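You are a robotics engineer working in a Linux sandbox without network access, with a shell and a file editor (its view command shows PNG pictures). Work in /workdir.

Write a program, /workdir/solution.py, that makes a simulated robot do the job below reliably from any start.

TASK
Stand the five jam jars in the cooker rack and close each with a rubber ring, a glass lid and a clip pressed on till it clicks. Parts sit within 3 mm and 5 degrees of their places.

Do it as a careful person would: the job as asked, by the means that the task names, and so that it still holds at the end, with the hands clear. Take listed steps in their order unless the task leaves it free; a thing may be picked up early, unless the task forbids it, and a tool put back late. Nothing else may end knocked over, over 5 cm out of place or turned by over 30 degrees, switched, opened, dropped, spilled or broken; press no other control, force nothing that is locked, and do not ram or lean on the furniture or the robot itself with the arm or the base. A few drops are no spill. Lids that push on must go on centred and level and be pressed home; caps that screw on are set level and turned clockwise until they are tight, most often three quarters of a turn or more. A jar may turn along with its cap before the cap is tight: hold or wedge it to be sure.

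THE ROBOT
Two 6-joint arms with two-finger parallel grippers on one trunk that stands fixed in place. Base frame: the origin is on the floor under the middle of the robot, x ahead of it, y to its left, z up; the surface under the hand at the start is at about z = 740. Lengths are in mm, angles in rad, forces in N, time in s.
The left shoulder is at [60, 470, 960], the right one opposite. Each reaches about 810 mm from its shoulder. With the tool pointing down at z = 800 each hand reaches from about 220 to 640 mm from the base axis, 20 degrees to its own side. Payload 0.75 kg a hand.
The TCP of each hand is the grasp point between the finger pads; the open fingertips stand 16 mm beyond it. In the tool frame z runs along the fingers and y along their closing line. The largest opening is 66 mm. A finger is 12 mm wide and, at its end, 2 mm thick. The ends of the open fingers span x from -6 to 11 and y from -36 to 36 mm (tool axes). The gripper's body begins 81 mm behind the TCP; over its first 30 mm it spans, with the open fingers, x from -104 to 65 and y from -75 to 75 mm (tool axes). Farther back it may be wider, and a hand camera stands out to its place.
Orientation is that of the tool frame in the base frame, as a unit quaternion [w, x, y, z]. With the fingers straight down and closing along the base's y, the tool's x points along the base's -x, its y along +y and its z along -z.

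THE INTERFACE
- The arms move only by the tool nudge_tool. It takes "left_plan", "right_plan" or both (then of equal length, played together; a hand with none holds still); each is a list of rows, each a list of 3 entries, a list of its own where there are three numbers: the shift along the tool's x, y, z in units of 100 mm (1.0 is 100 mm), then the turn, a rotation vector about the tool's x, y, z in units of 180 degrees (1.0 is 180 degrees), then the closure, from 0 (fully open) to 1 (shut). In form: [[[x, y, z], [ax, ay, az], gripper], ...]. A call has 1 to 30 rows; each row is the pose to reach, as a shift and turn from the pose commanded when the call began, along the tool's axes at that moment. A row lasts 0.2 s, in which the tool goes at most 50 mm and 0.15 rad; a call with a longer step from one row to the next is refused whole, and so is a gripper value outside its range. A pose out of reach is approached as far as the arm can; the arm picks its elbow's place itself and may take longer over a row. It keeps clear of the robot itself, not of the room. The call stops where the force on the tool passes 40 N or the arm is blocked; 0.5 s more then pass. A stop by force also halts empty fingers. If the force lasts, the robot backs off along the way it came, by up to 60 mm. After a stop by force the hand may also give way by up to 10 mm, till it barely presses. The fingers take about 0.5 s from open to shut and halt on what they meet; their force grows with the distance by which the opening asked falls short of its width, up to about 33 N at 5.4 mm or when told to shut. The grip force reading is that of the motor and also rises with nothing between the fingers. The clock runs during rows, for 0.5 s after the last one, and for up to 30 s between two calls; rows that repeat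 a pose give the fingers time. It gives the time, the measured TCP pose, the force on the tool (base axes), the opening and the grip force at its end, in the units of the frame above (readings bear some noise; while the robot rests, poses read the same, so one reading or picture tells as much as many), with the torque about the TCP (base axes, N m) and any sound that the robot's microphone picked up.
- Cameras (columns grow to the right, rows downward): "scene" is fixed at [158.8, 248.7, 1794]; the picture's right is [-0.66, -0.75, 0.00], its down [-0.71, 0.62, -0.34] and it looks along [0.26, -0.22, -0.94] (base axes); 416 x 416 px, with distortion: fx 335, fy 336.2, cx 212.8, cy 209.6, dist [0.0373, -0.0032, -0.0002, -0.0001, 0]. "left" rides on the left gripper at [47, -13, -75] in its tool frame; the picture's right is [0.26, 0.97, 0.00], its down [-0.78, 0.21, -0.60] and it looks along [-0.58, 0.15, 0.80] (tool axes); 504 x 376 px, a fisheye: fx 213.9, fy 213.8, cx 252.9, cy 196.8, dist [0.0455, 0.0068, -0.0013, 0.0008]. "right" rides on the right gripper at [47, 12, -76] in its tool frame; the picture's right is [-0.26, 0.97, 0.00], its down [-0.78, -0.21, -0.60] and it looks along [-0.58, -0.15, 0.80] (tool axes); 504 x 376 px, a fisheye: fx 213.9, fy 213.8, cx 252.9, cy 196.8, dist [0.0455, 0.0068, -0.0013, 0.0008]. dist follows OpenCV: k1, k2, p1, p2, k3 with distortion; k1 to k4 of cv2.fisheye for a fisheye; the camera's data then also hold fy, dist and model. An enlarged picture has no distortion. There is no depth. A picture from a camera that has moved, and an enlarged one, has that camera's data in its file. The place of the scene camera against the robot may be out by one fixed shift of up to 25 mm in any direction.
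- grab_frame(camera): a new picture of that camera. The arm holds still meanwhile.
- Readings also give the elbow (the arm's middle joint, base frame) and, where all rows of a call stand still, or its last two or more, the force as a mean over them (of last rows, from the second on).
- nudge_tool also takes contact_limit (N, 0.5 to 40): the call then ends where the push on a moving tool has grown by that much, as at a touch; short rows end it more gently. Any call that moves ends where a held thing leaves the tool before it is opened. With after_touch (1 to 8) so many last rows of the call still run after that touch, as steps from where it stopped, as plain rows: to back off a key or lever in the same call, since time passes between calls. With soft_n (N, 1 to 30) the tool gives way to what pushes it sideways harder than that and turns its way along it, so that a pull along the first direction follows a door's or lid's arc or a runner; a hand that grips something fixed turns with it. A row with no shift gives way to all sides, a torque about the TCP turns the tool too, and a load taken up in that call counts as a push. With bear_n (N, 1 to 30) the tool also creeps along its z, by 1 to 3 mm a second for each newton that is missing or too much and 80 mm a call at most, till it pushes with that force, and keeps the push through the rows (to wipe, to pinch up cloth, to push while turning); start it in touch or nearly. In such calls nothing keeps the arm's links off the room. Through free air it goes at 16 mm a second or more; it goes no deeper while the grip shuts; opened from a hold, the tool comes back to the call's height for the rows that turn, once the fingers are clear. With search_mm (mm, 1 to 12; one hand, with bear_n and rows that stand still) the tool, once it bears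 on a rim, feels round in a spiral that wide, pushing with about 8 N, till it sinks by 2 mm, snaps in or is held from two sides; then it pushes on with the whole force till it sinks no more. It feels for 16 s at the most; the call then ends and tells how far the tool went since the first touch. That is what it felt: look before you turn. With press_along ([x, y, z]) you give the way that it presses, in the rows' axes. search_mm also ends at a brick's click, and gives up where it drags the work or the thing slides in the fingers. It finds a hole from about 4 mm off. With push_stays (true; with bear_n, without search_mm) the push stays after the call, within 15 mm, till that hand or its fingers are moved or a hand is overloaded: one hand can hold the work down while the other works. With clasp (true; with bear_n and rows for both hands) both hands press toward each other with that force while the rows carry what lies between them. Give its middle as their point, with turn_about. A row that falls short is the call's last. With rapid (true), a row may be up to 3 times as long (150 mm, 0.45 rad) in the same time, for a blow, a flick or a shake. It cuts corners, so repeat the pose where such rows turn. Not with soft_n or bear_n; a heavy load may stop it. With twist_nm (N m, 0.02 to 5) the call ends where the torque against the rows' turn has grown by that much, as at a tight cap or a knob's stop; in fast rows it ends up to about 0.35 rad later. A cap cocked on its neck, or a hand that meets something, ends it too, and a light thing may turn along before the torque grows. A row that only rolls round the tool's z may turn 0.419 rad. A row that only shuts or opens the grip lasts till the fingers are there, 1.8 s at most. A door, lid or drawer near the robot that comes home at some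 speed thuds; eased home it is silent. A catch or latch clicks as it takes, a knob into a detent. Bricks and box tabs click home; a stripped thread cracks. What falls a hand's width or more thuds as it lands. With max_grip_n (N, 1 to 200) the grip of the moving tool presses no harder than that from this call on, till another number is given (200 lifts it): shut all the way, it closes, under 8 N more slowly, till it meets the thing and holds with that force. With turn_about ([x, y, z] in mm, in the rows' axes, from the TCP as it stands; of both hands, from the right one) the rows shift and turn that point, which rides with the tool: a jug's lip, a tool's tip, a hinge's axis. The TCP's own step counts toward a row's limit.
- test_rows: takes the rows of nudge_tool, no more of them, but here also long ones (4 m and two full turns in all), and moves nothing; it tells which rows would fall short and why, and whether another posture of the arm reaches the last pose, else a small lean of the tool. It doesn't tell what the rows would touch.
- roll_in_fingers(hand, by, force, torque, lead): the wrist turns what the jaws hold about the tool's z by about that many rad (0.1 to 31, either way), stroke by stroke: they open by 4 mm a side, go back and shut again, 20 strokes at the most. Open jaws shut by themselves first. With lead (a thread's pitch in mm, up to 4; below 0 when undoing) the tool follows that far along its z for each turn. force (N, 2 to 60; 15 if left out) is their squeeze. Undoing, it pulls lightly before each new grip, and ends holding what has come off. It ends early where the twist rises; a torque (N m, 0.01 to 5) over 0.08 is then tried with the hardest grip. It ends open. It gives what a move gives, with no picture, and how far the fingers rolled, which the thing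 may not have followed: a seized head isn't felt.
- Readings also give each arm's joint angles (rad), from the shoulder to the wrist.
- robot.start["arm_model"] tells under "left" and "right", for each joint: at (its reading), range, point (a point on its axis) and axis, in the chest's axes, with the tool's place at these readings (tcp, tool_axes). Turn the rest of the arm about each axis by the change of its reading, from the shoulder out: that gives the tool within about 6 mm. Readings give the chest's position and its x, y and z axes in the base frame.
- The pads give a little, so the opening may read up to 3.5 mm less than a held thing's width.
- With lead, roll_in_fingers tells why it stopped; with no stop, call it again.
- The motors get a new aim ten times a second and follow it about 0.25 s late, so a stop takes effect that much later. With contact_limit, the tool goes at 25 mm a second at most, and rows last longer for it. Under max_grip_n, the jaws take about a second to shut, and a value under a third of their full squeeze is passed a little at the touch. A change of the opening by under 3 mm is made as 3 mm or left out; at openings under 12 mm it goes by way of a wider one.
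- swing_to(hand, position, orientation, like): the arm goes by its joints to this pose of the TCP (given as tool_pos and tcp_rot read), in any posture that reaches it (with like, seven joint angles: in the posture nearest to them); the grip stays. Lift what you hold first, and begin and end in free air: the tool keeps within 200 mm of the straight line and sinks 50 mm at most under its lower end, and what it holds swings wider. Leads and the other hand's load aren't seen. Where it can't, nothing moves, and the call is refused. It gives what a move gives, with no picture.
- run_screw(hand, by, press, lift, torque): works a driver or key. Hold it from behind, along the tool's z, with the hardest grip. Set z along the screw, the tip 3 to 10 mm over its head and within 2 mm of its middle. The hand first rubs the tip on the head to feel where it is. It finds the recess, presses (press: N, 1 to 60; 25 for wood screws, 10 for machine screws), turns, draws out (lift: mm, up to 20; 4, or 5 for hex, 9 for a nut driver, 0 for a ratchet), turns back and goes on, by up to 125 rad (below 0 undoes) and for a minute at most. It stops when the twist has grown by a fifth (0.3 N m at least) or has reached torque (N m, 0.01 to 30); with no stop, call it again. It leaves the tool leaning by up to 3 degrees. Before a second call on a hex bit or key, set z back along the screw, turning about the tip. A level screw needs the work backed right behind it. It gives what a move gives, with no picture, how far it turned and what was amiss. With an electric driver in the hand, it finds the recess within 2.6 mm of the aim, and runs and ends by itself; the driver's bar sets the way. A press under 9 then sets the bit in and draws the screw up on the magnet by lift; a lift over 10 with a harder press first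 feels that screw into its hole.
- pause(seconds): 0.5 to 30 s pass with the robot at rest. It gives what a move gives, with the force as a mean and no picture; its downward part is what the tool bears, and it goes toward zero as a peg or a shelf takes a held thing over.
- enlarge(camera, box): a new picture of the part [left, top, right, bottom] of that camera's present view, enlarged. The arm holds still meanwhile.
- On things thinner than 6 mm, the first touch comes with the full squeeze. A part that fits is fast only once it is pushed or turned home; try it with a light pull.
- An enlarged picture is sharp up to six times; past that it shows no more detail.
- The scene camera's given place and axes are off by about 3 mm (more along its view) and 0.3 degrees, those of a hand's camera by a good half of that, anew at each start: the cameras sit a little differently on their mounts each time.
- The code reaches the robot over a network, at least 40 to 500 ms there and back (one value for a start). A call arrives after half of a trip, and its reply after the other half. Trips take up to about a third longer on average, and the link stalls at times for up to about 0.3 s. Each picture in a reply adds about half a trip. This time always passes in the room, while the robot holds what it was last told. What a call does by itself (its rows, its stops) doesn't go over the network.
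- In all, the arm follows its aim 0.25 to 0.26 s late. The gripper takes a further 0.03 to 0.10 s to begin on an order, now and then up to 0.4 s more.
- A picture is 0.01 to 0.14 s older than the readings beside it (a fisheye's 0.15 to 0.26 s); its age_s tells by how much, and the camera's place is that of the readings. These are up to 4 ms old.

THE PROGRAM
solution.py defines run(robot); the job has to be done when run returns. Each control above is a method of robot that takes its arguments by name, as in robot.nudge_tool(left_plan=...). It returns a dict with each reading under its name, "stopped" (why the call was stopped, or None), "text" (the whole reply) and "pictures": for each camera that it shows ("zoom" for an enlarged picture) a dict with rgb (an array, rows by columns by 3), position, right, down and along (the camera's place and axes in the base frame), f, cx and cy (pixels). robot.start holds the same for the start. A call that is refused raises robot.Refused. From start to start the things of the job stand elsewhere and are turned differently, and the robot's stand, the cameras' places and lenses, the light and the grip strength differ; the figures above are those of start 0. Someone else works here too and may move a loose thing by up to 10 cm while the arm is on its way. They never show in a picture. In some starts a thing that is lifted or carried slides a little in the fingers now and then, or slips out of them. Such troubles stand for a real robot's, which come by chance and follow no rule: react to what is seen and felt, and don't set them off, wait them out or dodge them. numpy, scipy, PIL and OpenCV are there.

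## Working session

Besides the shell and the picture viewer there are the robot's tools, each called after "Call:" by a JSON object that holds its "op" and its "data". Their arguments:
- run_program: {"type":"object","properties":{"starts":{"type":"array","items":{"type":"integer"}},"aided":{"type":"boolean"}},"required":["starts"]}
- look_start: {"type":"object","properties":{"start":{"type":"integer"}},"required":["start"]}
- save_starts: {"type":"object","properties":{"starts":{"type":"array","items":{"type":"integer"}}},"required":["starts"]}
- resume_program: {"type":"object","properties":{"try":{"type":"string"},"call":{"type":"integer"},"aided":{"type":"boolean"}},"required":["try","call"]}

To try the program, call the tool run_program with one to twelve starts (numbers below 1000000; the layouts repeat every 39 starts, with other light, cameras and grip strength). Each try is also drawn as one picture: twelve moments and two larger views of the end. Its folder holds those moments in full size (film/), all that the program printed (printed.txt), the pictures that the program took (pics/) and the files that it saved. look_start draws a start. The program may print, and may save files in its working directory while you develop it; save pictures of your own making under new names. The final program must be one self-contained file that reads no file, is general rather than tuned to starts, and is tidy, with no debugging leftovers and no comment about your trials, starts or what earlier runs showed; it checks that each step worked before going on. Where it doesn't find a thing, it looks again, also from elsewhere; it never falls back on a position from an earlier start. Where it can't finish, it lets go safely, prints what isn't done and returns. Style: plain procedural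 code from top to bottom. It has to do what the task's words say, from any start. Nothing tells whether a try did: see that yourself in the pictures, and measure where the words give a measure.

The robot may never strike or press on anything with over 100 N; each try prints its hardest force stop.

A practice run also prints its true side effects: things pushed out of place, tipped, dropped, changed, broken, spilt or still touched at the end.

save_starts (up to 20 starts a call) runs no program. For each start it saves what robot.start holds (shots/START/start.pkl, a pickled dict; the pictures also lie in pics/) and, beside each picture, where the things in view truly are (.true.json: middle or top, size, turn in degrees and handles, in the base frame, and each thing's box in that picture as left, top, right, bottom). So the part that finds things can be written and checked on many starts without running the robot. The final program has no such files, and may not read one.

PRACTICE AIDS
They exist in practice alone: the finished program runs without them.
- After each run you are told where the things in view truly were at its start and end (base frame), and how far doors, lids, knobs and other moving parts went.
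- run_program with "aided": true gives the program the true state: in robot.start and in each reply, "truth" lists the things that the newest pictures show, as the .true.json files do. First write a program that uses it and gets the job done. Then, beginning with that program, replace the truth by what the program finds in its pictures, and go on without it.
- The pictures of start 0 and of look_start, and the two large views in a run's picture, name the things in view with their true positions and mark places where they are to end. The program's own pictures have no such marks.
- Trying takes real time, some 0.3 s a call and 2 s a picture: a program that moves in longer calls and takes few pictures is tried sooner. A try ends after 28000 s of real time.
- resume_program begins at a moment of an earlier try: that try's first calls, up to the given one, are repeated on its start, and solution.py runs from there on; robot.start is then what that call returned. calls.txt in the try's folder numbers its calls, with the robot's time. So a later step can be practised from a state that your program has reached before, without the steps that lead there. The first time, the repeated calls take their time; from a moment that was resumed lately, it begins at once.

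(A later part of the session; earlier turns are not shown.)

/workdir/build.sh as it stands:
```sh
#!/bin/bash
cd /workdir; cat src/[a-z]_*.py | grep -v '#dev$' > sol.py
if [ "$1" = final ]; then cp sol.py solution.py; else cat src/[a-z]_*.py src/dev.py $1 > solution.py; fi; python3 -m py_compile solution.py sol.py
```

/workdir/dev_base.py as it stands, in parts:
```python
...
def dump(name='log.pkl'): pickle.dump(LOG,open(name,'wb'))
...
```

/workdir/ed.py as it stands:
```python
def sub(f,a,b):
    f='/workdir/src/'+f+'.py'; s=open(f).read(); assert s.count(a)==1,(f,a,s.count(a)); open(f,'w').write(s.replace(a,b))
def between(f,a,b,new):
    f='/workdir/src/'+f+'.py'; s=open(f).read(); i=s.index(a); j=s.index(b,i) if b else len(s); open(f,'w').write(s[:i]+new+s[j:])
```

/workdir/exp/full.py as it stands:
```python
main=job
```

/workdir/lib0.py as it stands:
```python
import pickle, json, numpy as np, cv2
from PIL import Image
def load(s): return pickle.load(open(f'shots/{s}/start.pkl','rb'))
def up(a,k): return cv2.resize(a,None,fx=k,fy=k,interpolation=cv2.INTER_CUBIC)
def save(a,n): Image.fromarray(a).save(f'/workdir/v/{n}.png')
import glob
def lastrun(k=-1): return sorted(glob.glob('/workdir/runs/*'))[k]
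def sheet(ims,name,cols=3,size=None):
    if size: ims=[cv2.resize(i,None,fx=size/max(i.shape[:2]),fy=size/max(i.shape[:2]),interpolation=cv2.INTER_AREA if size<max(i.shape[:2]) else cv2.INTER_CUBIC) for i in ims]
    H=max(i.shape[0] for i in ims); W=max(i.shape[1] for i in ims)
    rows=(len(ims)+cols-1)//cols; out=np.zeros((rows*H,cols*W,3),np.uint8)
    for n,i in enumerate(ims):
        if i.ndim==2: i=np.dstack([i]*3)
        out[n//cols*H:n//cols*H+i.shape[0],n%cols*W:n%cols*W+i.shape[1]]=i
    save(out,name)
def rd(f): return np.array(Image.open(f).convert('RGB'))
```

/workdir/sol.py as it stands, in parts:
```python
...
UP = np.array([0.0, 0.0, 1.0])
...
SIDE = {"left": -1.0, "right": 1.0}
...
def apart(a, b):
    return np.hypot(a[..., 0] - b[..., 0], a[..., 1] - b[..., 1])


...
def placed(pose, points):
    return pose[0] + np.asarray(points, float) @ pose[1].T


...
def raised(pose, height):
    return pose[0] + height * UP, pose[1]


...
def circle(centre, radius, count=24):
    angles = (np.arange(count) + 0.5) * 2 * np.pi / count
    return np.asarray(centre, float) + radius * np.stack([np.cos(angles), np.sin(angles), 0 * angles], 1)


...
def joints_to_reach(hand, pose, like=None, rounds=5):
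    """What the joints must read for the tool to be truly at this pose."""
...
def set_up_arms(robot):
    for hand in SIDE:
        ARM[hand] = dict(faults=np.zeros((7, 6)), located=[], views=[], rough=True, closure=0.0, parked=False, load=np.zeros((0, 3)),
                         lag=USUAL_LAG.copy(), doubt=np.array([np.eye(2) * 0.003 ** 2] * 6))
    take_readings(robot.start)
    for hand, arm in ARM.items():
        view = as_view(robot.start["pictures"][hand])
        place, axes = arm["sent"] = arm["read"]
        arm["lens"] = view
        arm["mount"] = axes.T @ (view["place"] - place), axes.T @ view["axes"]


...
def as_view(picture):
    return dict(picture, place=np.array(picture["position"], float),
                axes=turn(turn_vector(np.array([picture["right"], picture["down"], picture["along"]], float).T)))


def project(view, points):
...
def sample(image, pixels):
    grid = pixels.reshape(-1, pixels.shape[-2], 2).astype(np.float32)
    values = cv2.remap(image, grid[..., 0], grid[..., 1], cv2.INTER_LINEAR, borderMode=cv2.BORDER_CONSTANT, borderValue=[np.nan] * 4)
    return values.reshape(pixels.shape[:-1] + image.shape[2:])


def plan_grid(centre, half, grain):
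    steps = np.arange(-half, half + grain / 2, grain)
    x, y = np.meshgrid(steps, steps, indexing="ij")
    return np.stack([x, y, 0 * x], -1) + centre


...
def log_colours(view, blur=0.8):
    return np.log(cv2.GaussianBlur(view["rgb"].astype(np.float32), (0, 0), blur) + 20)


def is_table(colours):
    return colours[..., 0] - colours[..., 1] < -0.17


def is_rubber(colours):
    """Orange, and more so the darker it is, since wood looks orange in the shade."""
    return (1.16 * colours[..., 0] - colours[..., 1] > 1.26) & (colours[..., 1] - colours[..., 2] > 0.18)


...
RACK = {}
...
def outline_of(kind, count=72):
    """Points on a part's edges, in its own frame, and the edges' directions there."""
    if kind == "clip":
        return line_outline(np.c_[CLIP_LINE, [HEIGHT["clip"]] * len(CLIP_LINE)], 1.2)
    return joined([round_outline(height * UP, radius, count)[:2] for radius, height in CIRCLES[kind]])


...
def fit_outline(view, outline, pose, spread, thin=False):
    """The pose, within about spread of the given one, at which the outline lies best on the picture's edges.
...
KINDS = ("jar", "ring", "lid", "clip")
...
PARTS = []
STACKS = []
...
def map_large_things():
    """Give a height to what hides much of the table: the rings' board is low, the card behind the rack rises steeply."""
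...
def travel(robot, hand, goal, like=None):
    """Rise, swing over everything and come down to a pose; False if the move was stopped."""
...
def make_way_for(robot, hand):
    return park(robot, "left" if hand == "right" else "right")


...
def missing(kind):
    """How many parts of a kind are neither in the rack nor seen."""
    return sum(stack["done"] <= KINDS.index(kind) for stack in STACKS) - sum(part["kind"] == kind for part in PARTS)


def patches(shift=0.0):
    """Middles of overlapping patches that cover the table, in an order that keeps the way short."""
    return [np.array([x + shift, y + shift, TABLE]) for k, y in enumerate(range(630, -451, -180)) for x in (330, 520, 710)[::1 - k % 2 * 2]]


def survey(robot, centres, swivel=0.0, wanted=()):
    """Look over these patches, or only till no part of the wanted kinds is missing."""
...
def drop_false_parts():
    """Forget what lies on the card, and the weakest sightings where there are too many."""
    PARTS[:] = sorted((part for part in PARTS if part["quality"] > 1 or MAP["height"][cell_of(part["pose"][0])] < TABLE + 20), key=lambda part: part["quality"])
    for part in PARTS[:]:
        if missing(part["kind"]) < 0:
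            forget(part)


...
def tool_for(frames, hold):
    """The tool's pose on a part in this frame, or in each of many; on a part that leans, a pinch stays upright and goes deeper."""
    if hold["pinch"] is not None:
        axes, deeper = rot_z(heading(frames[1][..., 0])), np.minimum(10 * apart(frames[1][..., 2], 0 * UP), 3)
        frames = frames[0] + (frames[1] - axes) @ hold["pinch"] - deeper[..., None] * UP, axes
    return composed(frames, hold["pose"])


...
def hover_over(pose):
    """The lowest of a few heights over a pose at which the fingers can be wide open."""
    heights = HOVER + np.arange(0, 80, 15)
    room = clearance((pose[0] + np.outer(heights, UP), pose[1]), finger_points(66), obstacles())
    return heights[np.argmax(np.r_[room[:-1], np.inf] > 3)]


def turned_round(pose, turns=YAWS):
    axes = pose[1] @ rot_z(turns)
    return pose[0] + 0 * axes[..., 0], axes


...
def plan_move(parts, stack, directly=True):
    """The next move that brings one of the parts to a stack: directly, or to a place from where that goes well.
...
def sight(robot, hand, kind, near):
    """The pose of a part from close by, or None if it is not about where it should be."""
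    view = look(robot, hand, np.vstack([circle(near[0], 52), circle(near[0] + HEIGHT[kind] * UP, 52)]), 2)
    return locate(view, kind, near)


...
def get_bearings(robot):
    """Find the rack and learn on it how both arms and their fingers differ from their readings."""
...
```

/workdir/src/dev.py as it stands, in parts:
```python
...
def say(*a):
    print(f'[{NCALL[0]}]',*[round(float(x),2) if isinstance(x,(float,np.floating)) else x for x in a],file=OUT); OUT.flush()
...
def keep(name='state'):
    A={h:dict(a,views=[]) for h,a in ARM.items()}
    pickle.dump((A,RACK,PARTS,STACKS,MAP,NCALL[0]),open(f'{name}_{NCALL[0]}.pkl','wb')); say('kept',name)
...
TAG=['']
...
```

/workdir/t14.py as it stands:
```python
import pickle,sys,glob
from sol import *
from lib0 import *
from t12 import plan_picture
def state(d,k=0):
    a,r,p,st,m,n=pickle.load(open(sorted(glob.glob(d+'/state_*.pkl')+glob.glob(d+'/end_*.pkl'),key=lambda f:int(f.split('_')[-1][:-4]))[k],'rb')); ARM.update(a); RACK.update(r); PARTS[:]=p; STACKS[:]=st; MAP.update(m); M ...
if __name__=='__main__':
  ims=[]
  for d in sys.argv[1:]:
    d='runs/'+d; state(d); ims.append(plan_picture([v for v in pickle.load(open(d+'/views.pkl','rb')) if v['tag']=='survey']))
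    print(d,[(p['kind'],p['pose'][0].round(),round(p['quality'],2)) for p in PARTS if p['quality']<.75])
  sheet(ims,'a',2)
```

View /workdir/v/a.png

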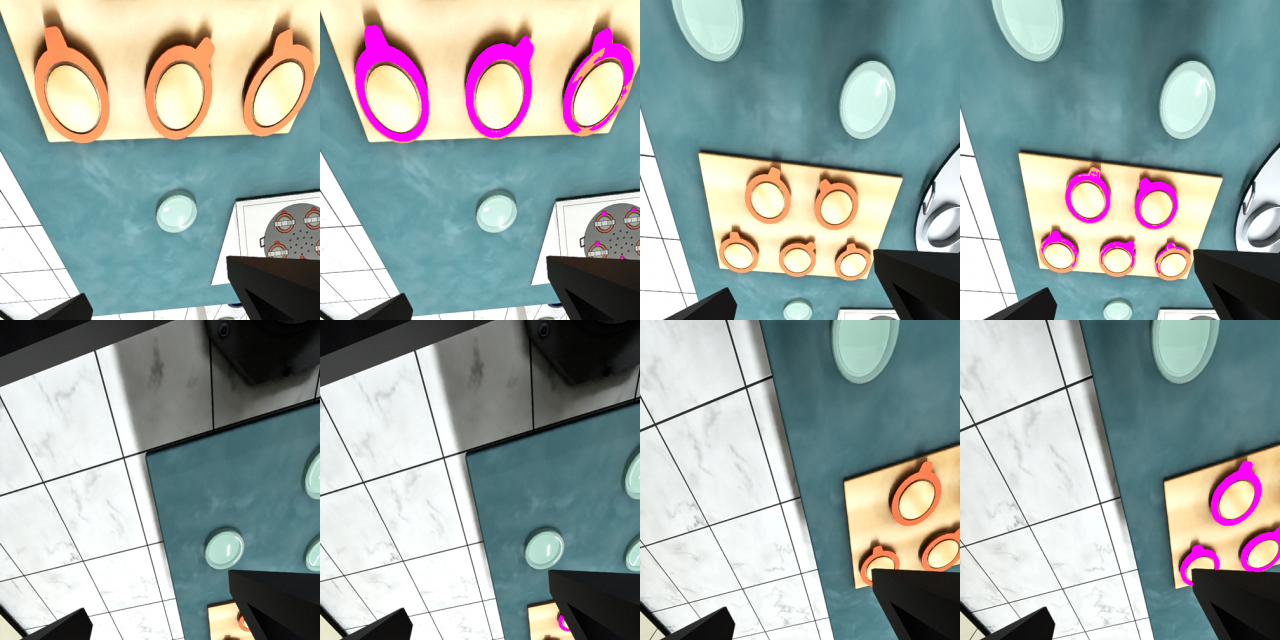

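```bash
cd /workdir && cat > t46.py <<'E'
from t14 import *
import os
out={}
for d in sorted(glob.glob('runs/02[6-9]_start*')):
    state(d,0); rings=[p['pose'] for p in PARTS if p['kind']=='ring' and p['pose'][0][2]>750]
    V=pickle.load(open(d+'/views.pkl','rb')); R=[];W=[];J=[]
    for v in V:
        c=log_colours(v); c[v['fingers']>0]=np.nan
        near=[n[2] for n in v.get('notes',[]) if n[0]=='sight' and n[1]=='ring' and n[3]>.9]
        if v['tag']=='survey' and v['call']<142:
            near=[]
            for p in rings:
                px=project(v,p[0])
                if 20<px[0]<c.shape[1]-20 and 20<px[1]<c.shape[0]-20 and np.linalg.norm(p[0]-v['place'])<400:
                    p,q=fit_outline(v,outline_of('ring'),p,[5,5,0,0,0,0])
                    if q>.85: near.append(p)
        for p in near:
            R.append(sample(c,project(v,placed(p,circle(2*UP,24.6,40)))[None])[0])
            if 756<p[0][2]<764:
                pts=np.vstack([circle(-10*UP,r,40) for r in (31,35,39)]); w=placed(p,pts)
                # keep wood not hidden behind ring
                hit=v['place']+(w-v['place'])*((p[0][2]+1-v['place'][2])/(w[:,2]-v['place'][2]))[:,None]
                ok=(np.min([apart(hit,o[0]) for o in rings+[p]],0)>31.5)&(np.min([apart(hit,placed(o,[32,0,0])) for o in rings+[p]],0)>12)
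                s=sample(c,project(v,np.vstack([w[ok],placed(p,circle(4*UP,12,10))]))[None])[0]; W.append(s[~is_table(s)])
    if R: 
        R=np.vstack(R); W=np.vstack(W); out[d]=(R[np.isfinite(R[:,0])],W[np.isfinite(W[:,0])])
pickle.dump(out,open('colours.pkl','wb'))
E
OMP_NUM_THREADS=1 timeout 550 python3 t46.py && cat > t47.py <<'E'
from t14 import *
C=pickle.load(open('colours.pkl','rb'))
ims=[]
for f,(x0,x1,y0,y1) in ((lambda c:(c[:,0],c[:,0]-c[:,1]),(4.3,5.7,-.1,.9)),(lambda c:(c[:,1]-c[:,2],c[:,0]-c[:,1]),(-.1,.9,-.1,.9))):
    im=np.zeros((600,600,3),np.float32)
    for d,(R,W) in C.items():
        for k,c in ((0,R),(1,W)):
            x,y=f(c); np.add.at(im[...,k],(np.clip(600-(y-y0)/(y1-y0)*600,0,599).astype(int),np.clip((x-x0)/(x1-x0)*600,0,599).astype(int)),1)
    im=np.uint8(np.clip(cv2.GaussianBlur(im,(0,0),.8)**.4*200,0,255))
    for t in np.arange(0,.9,.1): cv2.putText(im,'%.1f'%t,(0,int(600-(t-y0)/(y1-y0)*600)),0,.4,(255,255,255))
    for t in np.arange(x0,x1,.2): cv2.putText(im,'%.1f'%t,(int((t-x0)/(x1-x0)*600),595),0,.4,(255,255,255))
    ims.append(im)
sheet(ims,'a',2)
for d,(R,W) in C.items(): print(d[5:],'ring hit %.2f wood hit %.3f'%(is_rubber(R).mean(),is_rubber(W).mean()),np.percentile(R[:,0]-R[:,1],[3,50]).round(2).tolist(),np.percentile(W[:,0]-W[:,1],[50,95]).round(2).tolist(),np.percentile(R[:,0],[5,95]).round(2).tolist())
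E
OMP_NUM_THREADS=1 python3 t47.py | cut -c1-170 | sed 's/\(\.[0-9][0-9]\)[0-9]*/\1/g'
```

```text
026_start0 ring hit 1.00 wood hit 0.00 [0.44, 0.53] [0.11, 0.27] [5.43, 5.61]
026_start1 ring hit 1.00 wood hit 0.00 [0.58, 0.66] [0.13, 0.31] [5.39, 5.57]
026_start2 ring hit 1.00 wood hit 0.00 [0.48, 0.58] [0.12, 0.27] [5.47, 5.62]
026_start3 ring hit 1.00 wood hit 0.00 [0.51, 0.61] [0.13, 0.3] [5.42, 5.61]
026_start4 ring hit 1.00 wood hit 0.00 [0.48, 0.59] [0.15, 0.34] [5.43, 5.62]
026_start5 ring hit 1.00 wood hit 0.00 [0.47, 0.57] [0.12, 0.28] [5.43, 5.62]
026_start6 ring hit 1.00 wood hit 0.00 [0.42, 0.52] [0.14, 0.31] [5.56, 5.62]
026_start7 ring hit 1.00 wood hit 0.00 [0.61, 0.71] [0.22, 0.38] [5.48, 5.62]
027_start1 ring hit 1.00 wood hit 0.00 [0.57, 0.65] [0.14, 0.31] [5.45, 5.57]
027_start10 ring hit 1.00 wood hit 0.00 [0.6, 0.7] [0.19, 0.37] [5.45, 5.62]
027_start11 ring hit 1.00 wood hit 0.00 [0.47, 0.55] [0.11, 0.29] [5.47, 5.62]
027_start12 ring hit 1.00 wood hit 0.00 [0.47, 0.55] [0.09, 0.26] [5.37, 5.62]
027_start13 ring hit 1.00 wood hit 0.00 [0.52, 0.6] [0.14, 0.3] [5.47, 5.62]
027_start14 ring hit 0.96 wood hit 0.00 [0.04, 0.59] [0.17, 0.35] [5.45, 5.62]
027_start15 ring hit 1.00 wood hit 0.00 [0.46, 0.56] [0.12, 0.29] [5.51, 5.62]
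027_start16 ring hit 1.00 wood hit 0.00 [0.44, 0.57] [0.17, 0.34] [5.53, 5.62]
027_start17 ring hit 1.00 wood hit 0.00 [0.51, 0.66] [0.13, 0.31] [5.39, 5.62]
027_start4 ring hit 1.00 wood hit 0.00 [0.48, 0.59] [0.15, 0.34] [5.44, 5.62]
027_start8 ring hit 1.00 wood hit 0.00 [0.56, 0.66] [0.2, 0.38] [5.46, 5.62]
027_start9 ring hit 1.00 wood hit 0.00 [0.56, 0.66] [0.16, 0.32] [5.38, 5.62]
028_start12 ring hit 1.00 wood hit 0.00 [0.47, 0.56] [0.09, 0.25] [5.36, 5.58]
029_start39 ring hit 1.00 wood hit 0.00 [0.63, 0.72] [0.16, 0.31] [5.4, 5.61]
029_start40 ring hit 0.90 wood hit 0.00 [0.33, 0.44] [0.1, 0.35] [5.6, 5.62]
029_start41 ring hit 1.00 wood hit 0.00 [0.39, 0.47] [0.06, 0.25] [5.46, 5.6]
029_start42 ring hit 1.00 wood hit 0.00 [0.57, 0.66] [0.14, 0.3] [5.37, 5.58]
029_start43 ring hit 0.99 wood hit 0.00 [0.41, 0.5] [0.11, 0.26] [5.43, 5.54]
029_start44 ring hit 1.00 wood hit 0.00 [0.57, 0.67] [0.16, 0.33] [5.44, 5.62]
029_start47 ring hit 1.00 wood hit 0.00 [0.4, 0.52] [0.14, 0.3] [5.5, 5.61]
029_start50 ring hit 1.00 wood hit 0.00 [0.48, 0.57] [0.12, 0.29] [5.44, 5.58]
029_start53 ring hit 1.00 wood hit 0.00 [0.49, 0.58] [0.13, 0.28] [5.48, 5.62]
029_start56 ring hit 1.00 wood hit 0.00 [0.61, 0.7] [0.2, 0.39] [5.42, 5.61]
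029_start57 ring hit 0.82 wood hit 0.00 [0.32, 0.42] [0.07, 0.26] [5.6, 5.62]
029_start58 ring hit 1.00 wood hit 0.00 [0.46, 0.55] [0.12, 0.28] [5.44, 5.62]
```

View /workdir/v/a.png

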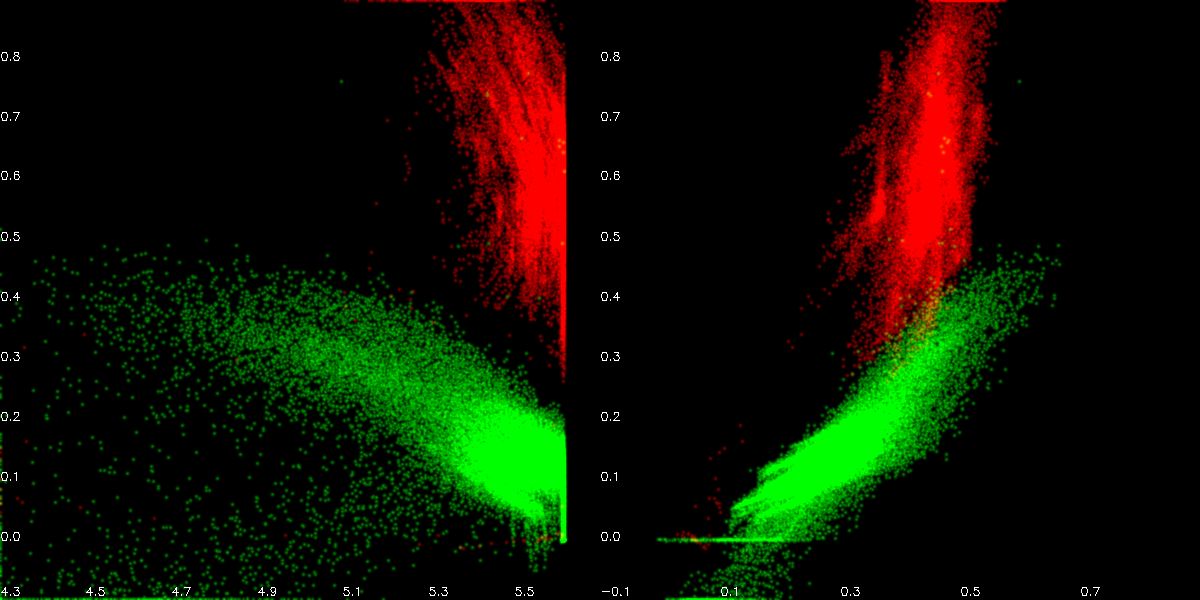

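```bash
cd /workdir && cp -r src src_old4 && python3 - <<'E'
from ed import *
sub('a_core','''    return (1.16 * colours[..., 0] - colours[..., 1] > 1.26) & (colours[..., 1] - colours[..., 2] > 0.18)''',
'''    red, green, blue = np.moveaxis(colours, -1, 0)
    return (red - green > np.minimum(0.22 + 0.75 * (5.62 - red), 0.55)) & (green - blue > 0.18)''')
E
./build.sh exp/full.py; OMP_NUM_THREADS=1 python3 t47.py | awk '{print $4,$7}' | sort | uniq -c; ls shots; python3 -c "
import json,glob
f=sorted(glob.glob('shots/0/pics/*left*.true.json'))[0]; print(f, str(json.load(open(f)))[:700])"
```

```text
      1 0.96 0.000
     28 1.00 0.000
      2 1.00 0.001
      1 1.00 0.002
      1 1.00 0.007
0
1
10
11
12
13
14
15
16
17
18
19
2
3
4
5
6
7
8
9
shots/0/pics/000_left.true.json {'time_s': 0.0, 'things': [{'name': 'cooker rack', 'centre': [490.0, -32.0, 761.0], 'size': [250.0, 224.0, 42.0], 'yaw': -98.0, 'tilt': 0, 'foot_top_z': [740.0, 782.0], 'box': [101, 83, 233, 194]}, {'name': 'jam jar', 'centre': [759.0, 385.0, 773.0], 'size': [56.0, 56.0, 66.0], 'yaw': 24.0, 'tilt': 0, 'foot_top_z': [740.0, 806.0], 'box': [301, 256, 323, 281]}, {'name': 'rubber ring', 'centre': [592.0, -232.0, 761.0], 'size': [56.0, 64.0, 2.0], 'yaw': -72.0, 'tilt': 0, 'foot_top_z': [760.0, 762.0]}, {'name': 'glass lid', 'centre': [424.0, -220.0, 745.0], 'size': [56.0, 56.0, 11.0], 'yaw': -96.0, 'tilt': 0, 'foot_top_z': [740.0, 751.0], 'box': [71, 83, 103, 120]}, {'name': 'jam jar', 'centre':
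```

Call:
{"op": "save_starts", "data": {"starts": [78,79,80,81,82,83,84,85,86,87,88,89,90,91,92,93,94,95,96,97]}}

```text
shots/78: start.pkl, pics/000_scene.true.json, pics/000_right.true.json, pics/000_left.true.json
shots/79: start.pkl, pics/000_scene.true.json, pics/000_right.true.json, pics/000_left.true.json
shots/80: start.pkl, pics/000_scene.true.json, pics/000_right.true.json, pics/000_left.true.json
shots/81: start.pkl, pics/000_scene.true.json, pics/000_right.true.json, pics/000_left.true.json
shots/82: start.pkl, pics/000_scene.true.json, pics/000_right.true.json, pics/000_left.true.json
shots/83: start.pkl, pics/000_scene.true.json, pics/000_right.true.json, pics/000_left.true.json
shots/84: start.pkl, pics/000_scene.true.json, pics/000_right.true.json, pics/000_left.true.json
shots/85: start.pkl, pics/000_scene.true.json, pics/000_right.true.json, pics/000_left.true.json
shots/86: start.pkl, pics/000_scene.true.json, pics/000_right.true.json, pics/000_left.true.json
shots/87: start.pkl, pics/000_scene.true.json, pics/000_right.true.json, pics/000_left.true.json
shots/88: start.pkl, pics/000_scene.true.json, pics/000_right.true.json, pics/000_left.true.json
shots/89: start.pkl, pics/000_scene.true.json, pics/000_right.true.json, pics/000_left.true.json
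shots/90: start.pkl, pics/000_scene.true.json, pics/000_right.true.json, pics/000_left.true.json
shots/91: start.pkl, pics/000_scene.true.json, pics/000_right.true.json, pics/000_left.true.json
shots/92: start.pkl, pics/000_scene.true.json, pics/000_right.true.json, pics/000_left.true.json
shots/93: start.pkl, pics/000_scene.true.json, pics/000_right.true.json, pics/000_left.true.json
shots/94: start.pkl, pics/000_scene.true.json, pics/000_right.true.json, pics/000_left.true.json
shots/95: start.pkl, pics/000_scene.true.json, pics/000_right.true.json, pics/000_left.true.json
shots/96: start.pkl, pics/000_scene.true.json, pics/000_right.true.json, pics/000_left.true.json
shots/97: start.pkl, pics/000_scene.true.json, pics/000_right.true.json, pics/000_left.true.json
```

Call:
{"op": "save_starts", "data": {"starts": [117,118,119,120,121,122,123,124,125,126,127,128,129,130,131,132,133,134,135,136]}}

```text
shots/117: start.pkl, pics/000_scene.true.json, pics/000_right.true.json, pics/000_left.true.json
shots/118: start.pkl, pics/000_scene.true.json, pics/000_right.true.json, pics/000_left.true.json
shots/119: start.pkl, pics/000_scene.true.json, pics/000_right.true.json, pics/000_left.true.json
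shots/120: start.pkl, pics/000_scene.true.json, pics/000_right.true.json, pics/000_left.true.json
shots/121: start.pkl, pics/000_scene.true.json, pics/000_right.true.json, pics/000_left.true.json
shots/122: start.pkl, pics/000_scene.true.json, pics/000_right.true.json, pics/000_left.true.json
shots/123: start.pkl, pics/000_scene.true.json, pics/000_right.true.json, pics/000_left.true.json
shots/124: start.pkl, pics/000_scene.true.json, pics/000_right.true.json, pics/000_left.true.json
shots/125: start.pkl, pics/000_scene.true.json, pics/000_right.true.json, pics/000_left.true.json
shots/126: start.pkl, pics/000_scene.true.json, pics/000_right.true.json, pics/000_left.true.json
shots/127: start.pkl, pics/000_scene.true.json, pics/000_right.true.json, pics/000_left.true.json
shots/128: start.pkl, pics/000_scene.true.json, pics/000_right.true.json, pics/000_left.true.json
shots/129: start.pkl, pics/000_scene.true.json, pics/000_right.true.json, pics/000_left.true.json
shots/130: start.pkl, pics/000_scene.true.json, pics/000_right.true.json, pics/000_left.true.json
shots/131: start.pkl, pics/000_scene.true.json, pics/000_right.true.json, pics/000_left.true.json
shots/132: start.pkl, pics/000_scene.true.json, pics/000_right.true.json, pics/000_left.true.json
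shots/133: start.pkl, pics/000_scene.true.json, pics/000_right.true.json, pics/000_left.true.json
shots/134: start.pkl, pics/000_scene.true.json, pics/000_right.true.json, pics/000_left.true.json
shots/135: start.pkl, pics/000_scene.true.json, pics/000_right.true.json, pics/000_left.true.json
shots/136: start.pkl, pics/000_scene.true.json, pics/000_right.true.json, pics/000_left.true.json
```

Call:
{"op": "save_starts", "data": {"starts": [156,157,158,159,160,161,162,163,164,165,166,167,168,169,170,171,172,173,174,175]}}

```text
shots/156: start.pkl, pics/000_scene.true.json, pics/000_right.true.json, pics/000_left.true.json
shots/157: start.pkl, pics/000_scene.true.json, pics/000_right.true.json, pics/000_left.true.json
shots/158: start.pkl, pics/000_scene.true.json, pics/000_right.true.json, pics/000_left.true.json
shots/159: start.pkl, pics/000_scene.true.json, pics/000_right.true.json, pics/000_left.true.json
shots/160: start.pkl, pics/000_scene.true.json, pics/000_right.true.json, pics/000_left.true.json
shots/161: start.pkl, pics/000_scene.true.json, pics/000_right.true.json, pics/000_left.true.json
shots/162: start.pkl, pics/000_scene.true.json, pics/000_right.true.json, pics/000_left.true.json
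shots/163: start.pkl, pics/000_scene.true.json, pics/000_right.true.json, pics/000_left.true.json
shots/164: start.pkl, pics/000_scene.true.json, pics/000_right.true.json, pics/000_left.true.json
shots/165: start.pkl, pics/000_scene.true.json, pics/000_right.true.json, pics/000_left.true.json
shots/166: start.pkl, pics/000_scene.true.json, pics/000_right.true.json, pics/000_left.true.json
shots/167: start.pkl, pics/000_scene.true.json, pics/000_right.true.json, pics/000_left.true.json
shots/168: start.pkl, pics/000_scene.true.json, pics/000_right.true.json, pics/000_left.true.json
shots/169: start.pkl, pics/000_scene.true.json, pics/000_right.true.json, pics/000_left.true.json
shots/170: start.pkl, pics/000_scene.true.json, pics/000_right.true.json, pics/000_left.true.json
shots/171: start.pkl, pics/000_scene.true.json, pics/000_right.true.json, pics/000_left.true.json
shots/172: start.pkl, pics/000_scene.true.json, pics/000_right.true.json, pics/000_left.true.json
shots/173: start.pkl, pics/000_scene.true.json, pics/000_right.true.json, pics/000_left.true.json
shots/174: start.pkl, pics/000_scene.true.json, pics/000_right.true.json, pics/000_left.true.json
shots/175: start.pkl, pics/000_scene.true.json, pics/000_right.true.json, pics/000_left.true.json
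```

```bash
cd /workdir && cat > t48.py <<'E'
from t14 import *
import json,os
rows=[];ims={}
for d in sorted(glob.glob('shots/*'),key=lambda d:int(d[6:])):
    s=pickle.load(open(d+'/start.pkl','rb'))
    for h in SIDE:
        v=as_view(s['pictures'][h]); c=log_colours(v,1.0); T=json.load(open(f'{d}/pics/000_{h}.true.json'))['things']
        g=plan_grid(np.array([480.,0,740]),200,6); t=sample(c,project(v,g)).reshape(-1,3); t=t[np.isfinite(t[:,0])]
        rg=t[:,0]-t[:,1]; tab=t[rg<min(-.1,np.percentile(rg,20)+.2)]
        r=dict(s=d[6:]+h[0],table=np.percentile(tab[:,0]-tab[:,1],80),tgb=np.median(tab[:,1]-tab[:,2]),tl=np.median(tab.mean(1)))
        white=t[(t.mean(1)>5.1)&(t.max(1)<5.58)&(abs(rg)<.12)&(abs(t[:,1]-t[:,2])<.13)]
        for name,key in (('glass lid','lid'),('jam jar','jam')):
            o=[]
            for th in T:
                if th['name']==name and 'box' in th:
                    l,tp,rr,b=th['box']
                    if rr-l>22 and b-tp>22:
                        p=c[(tp+b)//2-4:(tp+b)//2+5,(l+rr)//2-4:(l+rr)//2+5].reshape(-1,3); p=np.median(p,0)
                        if p.max()>4.7: o.append([p[0]-p[1],p[1]-p[2],p.mean()])
            if o: o=np.median(o,0); r.update({key+'rg':o[0],key+'gb':o[1],key+'l':o[2]})
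            if o is not None and len(o) and key=='lid': r['lidrel']=o[2]-r['tl']
        rows.append(r); ims[r['s']]=v['rgb']
show=[]
for k in ('table','tgb','tl','lidrg','lidgb','lidl','lidrel','jamrg','jamgb'):
    x=sorted((round(float(r[k]),3),r['s']) for r in rows if k in r); print(k,len(x),x[:4],x[len(x)//2][0],x[-4:])
    if k in('table','lidrg','tl'): show+=[x[-1][1],x[-2][1]]
    if k in('lidgb','tl','lidrel'): show+=[x[0][1],x[1][1]]
sheet([cv2.putText(ims[s].copy(),s,(5,30),0,1,(255,255,0),2) for s in show],'a',4,320)
E
OMP_NUM_THREADS=1 timeout 550 python3 t48.py
```

```text
table 160 [(-0.36, '129l'), (-0.354, '131r'), (-0.336, '118r'), (-0.324, '131l')] -0.24 [(-0.166, '162r'), (-0.159, '121r'), (-0.119, '86r'), (-0.113, '91l')]
tgb 160 [(-0.082, '118r'), (-0.081, '173l'), (-0.072, '12r'), (-0.069, '131r')] 0.023 [(0.088, '120r'), (0.093, '120l'), (0.101, '86r'), (0.159, '91l')]
tl 160 [(4.589, '86l'), (4.617, '9l'), (4.636, '84l'), (4.662, '81l')] 4.904 [(5.128, '169r'), (5.18, '175r'), (5.191, '158r'), (5.213, '119r')]
lidrg 150 [(-0.233, '129l'), (-0.212, '4l'), (-0.198, '131r'), (-0.197, '118r')] -0.11 [(-0.01, '92l'), (-0.003, '170l'), (0.036, '86r'), (0.072, '91l')]
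lidgb 150 [(-0.0, '173l'), (0.006, '118r'), (0.009, '92l'), (0.015, '127l')] 0.087 [(0.156, '86r'), (0.165, '166l'), (0.181, '120l'), (0.223, '91l')]
lidl 150 [(4.727, '127l'), (4.99, '86l'), (5.104, '9l'), (5.109, '84l')] 5.35 [(5.556, '0l'), (5.566, '170l'), (5.582, '119r'), (5.609, '92l')]
lidrel 150 [(-0.091, '127l'), (0.336, '169r'), (0.339, '163l'), (0.346, '170r')] 0.445 [(0.586, '81l'), (0.589, '130l'), (0.597, '3l'), (0.696, '167l')]
jamrg 148 [(0.045, '85r'), (0.127, '163r'), (0.136, '94r'), (0.141, '9r')] 0.899 [(1.423, '132r'), (1.435, '126l'), (1.439, '9l'), (1.48, '8r')]
jamgb 148 [(-0.209, '126l'), (-0.206, '9l'), (-0.184, '13l'), (-0.176, '125r')] -0.01 [(0.1, '91l'), (0.105, '120r'), (0.105, '16r'), (0.113, '84r')]
numpy/_core/fromnumeric.py:3860: RuntimeWarning: Mean of empty slice.
  return _methods._mean(a, axis=axis, dtype=dtype,
numpy/_core/_methods.py:136: RuntimeWarning: invalid value encountered in divide
  ret = um.true_divide(
```

View /workdir/v/a.png

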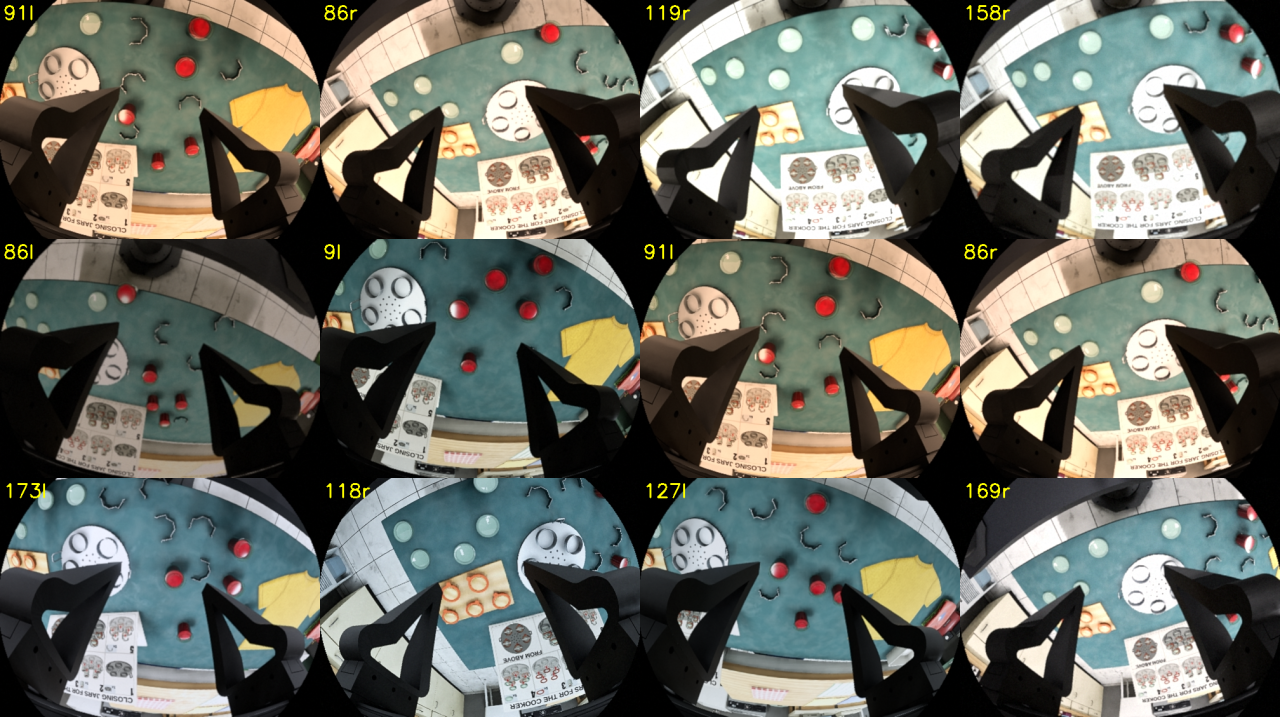

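```bash
cd /workdir && cat > exp/e9.py <<'E'
def main(robot):
    set_up_arms(robot)
    if get_bearings(robot):
        TAG[0] = "survey"
        survey(robot, patches())
        map_large_things()
        drop_false_parts()
        say("missing", [missing(kind) for kind in KINDS], RACK)
        keep()
        for kind in KINDS:
            TAG[0]=kind
            for part in [p for p in PARTS if p['kind']==kind][:2]:
                move=plan_move([part],STACKS[0])
                if move is None: continue
                planned = tool_for(turned_round(part["pose"], move["turn"]), move['hold']); hand=move['hand']
                if make_way_for(robot, hand) and travel(robot, hand, raised(planned, hover_over(planned)), joints_to_reach(hand, planned)): sight(robot, hand, kind, part["pose"])
E
./build.sh exp/e9.py
```

```text
(no output)
```

Call:
{"op": "run_program", "data": {"starts": [91,86,119,118,173,158], "aided": true}}

```text
start 91: the program ran to its end; ended at 238 s after 183 calls; force stops 0; side effects: none; picture: runs/033_start91/film.png
truly, at the start (base frame, mm): cooker rack middle [482.0, -7.0, 761.0], turned -96.0 degrees; jam jar middle [705.0, 312.0, 773.0], turned 156.0 degrees; rubber ring middle [599.0, -239.0, 761.0], turned -67.0 degrees; glass lid middle [304.0, -138.0, 745.0], turned 165.0 degrees; jam jar middle [285.0, 318.0, 773.0], turned 20.0 degrees; rubber ring middle [603.0, -321.0, 761.0], turned -122.0 degrees; glass lid middle [411.0, -245.0, 745.0], turned -52.0 degrees; jam jar middle [613.0, 405.0, 773.0], turned -18.0 degrees; rubber ring middle [606.0, -410.0, 761.0], turned -82.0 degrees; glass lid middle [407.0, -384.0, 745.0], turned 54.0 degrees; jam jar middle [376.0, 310.0, 773.0], turned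 19.0 degrees; rubber ring middle [522.0, -287.0, 761.0], turned -47.0 degrees; glass lid middle [308.0, 69.0, 745.0], turned 90.0 degrees; jam jar middle [529.0, 194.0, 773.0], turned -83.0 degrees; rubber ring middle [526.0, -369.0, 761.0], turned -102.0 degrees; glass lid middle [308.0, -268.0, 745.0], turned 86.0 degrees
truly, at the end (base frame, mm): cooker rack middle [482.0, -7.0, 761.0], turned -96.0 degrees; jam jar middle [705.0, 312.0, 773.0], turned 156.0 degrees; rubber ring middle [599.0, -239.0, 761.0], turned -67.0 degrees; glass lid middle [304.0, -138.0, 745.0], turned 165.0 degrees; jam jar middle [285.0, 318.0, 773.0], turned 20.0 degrees; rubber ring middle [603.0, -321.0, 761.0], turned -122.0 degrees; glass lid middle [411.0, -245.0, 745.0], turned -52.0 degrees; jam jar middle [613.0, 405.0, 773.0], turned -18.0 degrees; rubber ring middle [606.0, -410.0, 761.0], turned -82.0 degrees; glass lid middle [407.0, -384.0, 745.0], turned 54.0 degrees; jam jar middle [376.0, 310.0, 773.0], turned 19.0 degrees; rubber ring middle [522.0, -287.0, 761.0], turned -47.0 degrees; glass lid middle [308.0, 69.0, 745.0], turned 90.0 degrees; jam jar middle [529.0, 194.0, 773.0], turned -83.0 degrees; rubber ring middle [526.0, -369.0, 761.0], turned -102.0 degrees; glass lid middle [308.0, -268.0, 745.0], turned 86.0 degrees

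start 86: the program ran to its end; ended at 297 s after 177 calls; force stops 0; side effects: none; picture: runs/033_start86/film.png
truly, at the start (base frame, mm): cooker rack middle [543.0, -19.0, 761.0], turned -96.0 degrees; jam jar middle [770.0, 285.0, 773.0], turned -126.0 degrees; rubber ring middle [647.0, -231.0, 761.0], turned -71.0 degrees; glass lid middle [352.0, -22.0, 745.0], turned 11.0 degrees; jam jar middle [535.0, 171.0, 773.0], turned -47.0 degrees; rubber ring middle [647.0, -314.0, 761.0], turned -126.0 degrees; glass lid middle [473.0, -234.0, 745.0], turned 111.0 degrees; jam jar middle [670.0, 210.0, 773.0], turned -92.0 degrees; rubber ring middle [645.0, -402.0, 761.0], turned -86.0 degrees; glass lid middle [464.0, -358.0, 745.0], turned -89.0 degrees; jam jar middle [637.0, 312.0, 773.0], turned 171.0 degrees; rubber ring middle [569.0, -275.0, 761.0], turned -51.0 degrees; glass lid middle [371.0, -283.0, 745.0], turned -41.0 degrees; jam jar middle [313.0, 66.0, 773.0], turned -53.0 degrees; rubber ring middle [567.0, -357.0, 761.0], turned -106.0 degrees; glass lid middle [373.0, -421.0, 745.0], turned -130.0 degrees
truly, at the end (base frame, mm): cooker rack middle [543.0, -19.0, 761.0], turned -96.0 degrees; jam jar middle [770.0, 285.0, 773.0], turned -126.0 degrees; rubber ring middle [647.0, -231.0, 761.0], turned -71.0 degrees; glass lid middle [352.0, -22.0, 745.0], turned 11.0 degrees; jam jar middle [535.0, 171.0, 773.0], turned -47.0 degrees; rubber ring middle [647.0, -314.0, 761.0], turned -126.0 degrees; glass lid middle [473.0, -234.0, 745.0], turned 111.0 degrees; jam jar middle [670.0, 210.0, 773.0], turned -92.0 degrees; rubber ring middle [645.0, -402.0, 761.0], turned -86.0 degrees; glass lid middle [464.0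, -358.0, 745.0], turned -89.0 degrees; jam jar middle [637.0, 312.0, 773.0], turned 171.0 degrees; rubber ring middle [569.0, -275.0, 761.0], turned -51.0 degrees; glass lid middle [371.0, -283.0, 745.0], turned -41.0 degrees; jam jar middle [313.0, 66.0, 773.0], turned -53.0 degrees; rubber ring middle [567.0, -357.0, 761.0], turned -106.0 degrees; glass lid middle [373.0, -421.0, 745.0], turned -130.0 degrees

start 119: the program ran to its end; ended at 310 s after 183 calls; force stops 0; side effects: none; picture: runs/033_start119/film.png
truly, at the start (base frame, mm): cooker rack middle [516.0, 39.0, 761.0], turned -94.0 degrees; jam jar middle [330.0, 211.0, 773.0], turned 106.0 degrees; rubber ring middle [571.0, -211.0, 761.0], turned -71.0 degrees; glass lid middle [305.0, 40.0, 745.0], turned 139.0 degrees; jam jar middle [461.0, 489.0, 773.0], turned -172.0 degrees; rubber ring middle [571.0, -293.0, 761.0], turned -126.0 degrees; glass lid middle [388.0, -186.0, 745.0], turned 83.0 degrees; jam jar middle [560.0, 451.0, 773.0], turned 30.0 degrees; rubber ring middle [570.0, -382.0, 761.0], turned -86.0 degrees; glass lid middle [310.0, -388.0, 745.0], turned 131.0 degrees; jam jar middle [420.0, 290.0, 773.0], turned 50.0 degrees; rubber ring middle [493.0, -254.0, 761.0], turned -51.0 degrees; glass lid middle [301.0, -131.0, 745.0], turned 46.0 degrees; jam jar middle [571.0, 280.0, 773.0], turned -44.0 degrees; rubber ring middle [491.0, -337.0, 761.0], turned -106.0 degrees; glass lid middle [323.0, -292.0, 745.0], turned 149.0 degrees
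truly, at the end (base frame, mm): cooker rack middle [516.0, 39.0, 761.0], turned -94.0 degrees; jam jar middle [330.0, 211.0, 773.0], turned 106.0 degrees; rubber ring middle [571.0, -211.0, 761.0], turned -71.0 degrees; glass lid middle [305.0, 40.0, 745.0], turned 139.0 degrees; jam jar middle [461.0, 489.0, 773.0], turned -172.0 degrees; rubber ring middle [571.0, -293.0, 761.0], turned -126.0 degrees; glass lid middle [388.0, -186.0, 745.0], turned 83.0 degrees; jam jar middle [560.0, 451.0, 773.0], turned 30.0 degrees; rubber ring middle [570.0, -382.0, 761.0], turned -86.0 degrees; glass lid middle [310.0, -388.0, 745.0], turned 131.0 degrees; jam jar middle [420.0, 290.0, 773.0], turned 50.0 degrees; rubber ring middle [493.0, -254.0, 761.0], turned -51.0 degrees; glass lid middle [301.0, -131.0, 745.0], turned 46.0 degrees; jam jar middle [571.0, 280.0, 773.0], turned -44.0 degrees; rubber ring middle [491.0, -337.0, 761.0], turned -106.0 degrees; glass lid middle [323.0, -292.0, 745.0], turned 149.0 degrees

start 118: the program ran to its end; ended at 242 s after 180 calls; force stops 0; side effects: none; picture: runs/033_start118/film.png
truly, at the start (base frame, mm): cooker rack middle [514.0, -61.0, 761.0], turned 180.0 degrees; jam jar middle [466.0, 303.0, 773.0], turned 131.0 degrees; rubber ring middle [587.0, -242.0, 761.0], turned -66.0 degrees; glass lid middle [377.0, -224.0, 745.0], turned -100.0 degrees; jam jar middle [553.0, 202.0, 773.0], turned -1.0 degrees; rubber ring middle [593.0, -324.0, 761.0], turned -121.0 degrees; glass lid middle [428.0, -300.0, 745.0], turned -90.0 degrees; jam jar middle [538.0, 426.0, 773.0], turned 166.0 degrees; rubber ring middle [599.0, -413.0, 761.0], turned -81.0 degrees; glass lid middle [400.0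, -421.0, 745.0], turned -74.0 degrees; jam jar middle [324.0, 123.0, 773.0], turned 61.0 degrees; rubber ring middle [512.0, -292.0, 761.0], turned -46.0 degrees; glass lid middle [271.0, -198.0, 745.0], turned 56.0 degrees; jam jar middle [368.0, 249.0, 773.0], turned 90.0 degrees; rubber ring middle [517.0, -374.0, 761.0], turned -101.0 degrees; glass lid middle [311.0, -433.0, 745.0], turned -8.0 degrees
truly, at the end (base frame, mm): cooker rack middle [514.0, -61.0, 761.0], turned 180.0 degrees; jam jar middle [466.0, 303.0, 773.0], turned 131.0 degrees; rubber ring middle [587.0, -242.0, 761.0], turned -66.0 degrees; glass lid middle [377.0, -224.0, 745.0], turned -100.0 degrees; jam jar middle [553.0, 202.0, 773.0], turned -1.0 degrees; rubber ring middle [593.0, -324.0, 761.0], turned -121.0 degrees; glass lid middle [428.0, -300.0, 745.0], turned -90.0 degrees; jam jar middle [538.0, 426.0, 773.0], turned 166.0 degrees; rubber ring middle [599.0, -413.0, 761.0], turned -81.0 degrees; glass lid middle [400.0, -421.0, 745.0], turned -74.0 degrees; jam jar middle [324.0, 123.0, 773.0], turned 61.0 degrees; rubber ring middle [512.0, -292.0, 761.0], turned -46.0 degrees; glass lid middle [271.0, -198.0, 745.0], turned 56.0 degrees; jam jar middle [299.0, 272.0, 773.0], turned 89.0 degrees; rubber ring middle [517.0, -374.0, 761.0], turned -101.0 degrees; glass lid middle [311.0, -433.0, 745.0], turned -8.0 degrees

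start 173: the program ran to its end; ended at 211 s after 175 calls; force stops 0; side effects: none; picture: runs/033_start173/film.png
truly, at the start (base frame, mm): cooker rack middle [445.0, -93.0, 761.0], turned -94.0 degrees; jam jar middle [410.0, 311.0, 773.0], turned -129.0 degrees; rubber ring middle [534.0, -315.0, 761.0], turned -72.0 degrees; glass lid middle [257.0, -259.0, 745.0], turned 104.0 degrees; jam jar middle [619.0, 230.0, 773.0], turned 23.0 degrees; rubber ring middle [532.0, -398.0, 761.0], turned -127.0 degrees; glass lid middle [250.0, -150.0, 745.0], turned -84.0 degrees; jam jar middle [305.0, 282.0, 773.0], turned 68.0 degrees; rubber ring middle [527.0, -486.0, 761.0], turned -87.0 degrees; glass lid middle [346.0, -389.0, 745.0], turned -3.0 degrees; jam jar middle [500.0, 428.0, 773.0], turned -155.0 degrees; rubber ring middle [454.0, -357.0, 761.0], turned -52.0 degrees; glass lid middle [247.0, -355.0, 745.0], turned -16.0 degrees; jam jar middle [424.0, 141.0, 773.0], turned -120.0 degrees; rubber ring middle [450.0, -439.0, 761.0], turned -107.0 degrees; glass lid middle [294.0, -473.0, 745.0], turned -142.0 degrees
truly, at the end (base frame, mm): cooker rack middle [445.0, -93.0, 761.0], turned -94.0 degrees; jam jar middle [410.0, 311.0, 773.0], turned -129.0 degrees; rubber ring middle [534.0, -315.0, 761.0], turned -72.0 degrees; glass lid middle [257.0, -259.0, 745.0], turned 104.0 degrees; jam jar middle [619.0, 230.0, 773.0], turned 23.0 degrees; rubber ring middle [532.0, -398.0, 761.0], turned -127.0 degrees; glass lid middle [250.0, -150.0, 745.0], turned -84.0 degrees; jam jar middle [305.0, 282.0, 773.0], turned 68.0 degrees; rubber ring middle [527.0, -486.0, 761.0], turned -87.0 degrees; glass lid middle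 [346.0, -389.0, 745.0], turned -3.0 degrees; jam jar middle [500.0, 428.0, 773.0], turned -155.0 degrees; rubber ring middle [454.0, -357.0, 761.0], turned -52.0 degrees; glass lid middle [247.0, -355.0, 745.0], turned -16.0 degrees; jam jar middle [424.0, 141.0, 773.0], turned -120.0 degrees; rubber ring middle [450.0, -439.0, 761.0], turned -107.0 degrees; glass lid middle [294.0, -473.0, 745.0], turned -142.0 degrees

start 158: the program ran to its end; ended at 270 s after 183 calls; force stops 0; side effects: none; picture: runs/033_start158/film.png
truly, at the start (base frame, mm): cooker rack middle [516.0, 39.0, 761.0], turned -94.0 degrees; jam jar middle [330.0, 211.0, 773.0], turned 106.0 degrees; rubber ring middle [571.0, -211.0, 761.0], turned -71.0 degrees; glass lid middle [305.0, 40.0, 745.0], turned 139.0 degrees; jam jar middle [461.0, 489.0, 773.0], turned -172.0 degrees; rubber ring middle [571.0, -293.0, 761.0], turned -126.0 degrees; glass lid middle [388.0, -186.0, 745.0], turned 83.0 degrees; jam jar middle [560.0, 451.0, 773.0], turned 30.0 degrees; rubber ring middle [570.0, -382.0, 761.0], turned -86.0 degrees; glass lid middle [310.0, -388.0, 745.0], turned 131.0 degrees; jam jar middle [420.0, 290.0, 773.0], turned 50.0 degrees; rubber ring middle [493.0, -254.0, 761.0], turned -51.0 degrees; glass lid middle [301.0, -131.0, 745.0], turned 46.0 degrees; jam jar middle [571.0, 280.0, 773.0], turned -44.0 degrees; rubber ring middle [491.0, -337.0, 761.0], turned -106.0 degrees; glass lid middle [323.0, -292.0, 745.0], turned 149.0 degrees
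truly, at the end (base frame, mm): cooker rack middle [516.0, 39.0, 761.0], turned -94.0 degrees; jam jar middle [330.0, 211.0, 773.0], turned 106.0 degrees; rubber ring middle [571.0, -211.0, 761.0], turned -71.0 degrees; glass lid middle [305.0, 40.0, 745.0], turned 139.0 degrees; jam jar middle [461.0, 489.0, 773.0], turned -172.0 degrees; rubber ring middle [571.0, -293.0, 761.0], turned -126.0 degrees; glass lid middle [388.0, -186.0, 745.0], turned 83.0 degrees; jam jar middle [560.0, 451.0, 773.0], turned 30.0 degrees; rubber ring middle [570.0, -382.0, 761.0], turned -86.0 degrees; glass lid middle [310.0, -388.0, 745.0], turned 131.0 degrees; jam jar middle [420.0, 290.0, 773.0], turned 50.0 degrees; rubber ring middle [493.0, -254.0, 761.0], turned -51.0 degrees; glass lid middle [301.0, -131.0, 745.0], turned 46.0 degrees; jam jar middle [571.0, 280.0, 773.0], turned -44.0 degrees; rubber ring middle [491.0, -337.0, 761.0], turned -106.0 degrees; glass lid middle [323.0, -292.0, 745.0], turned 149.0 degrees
```

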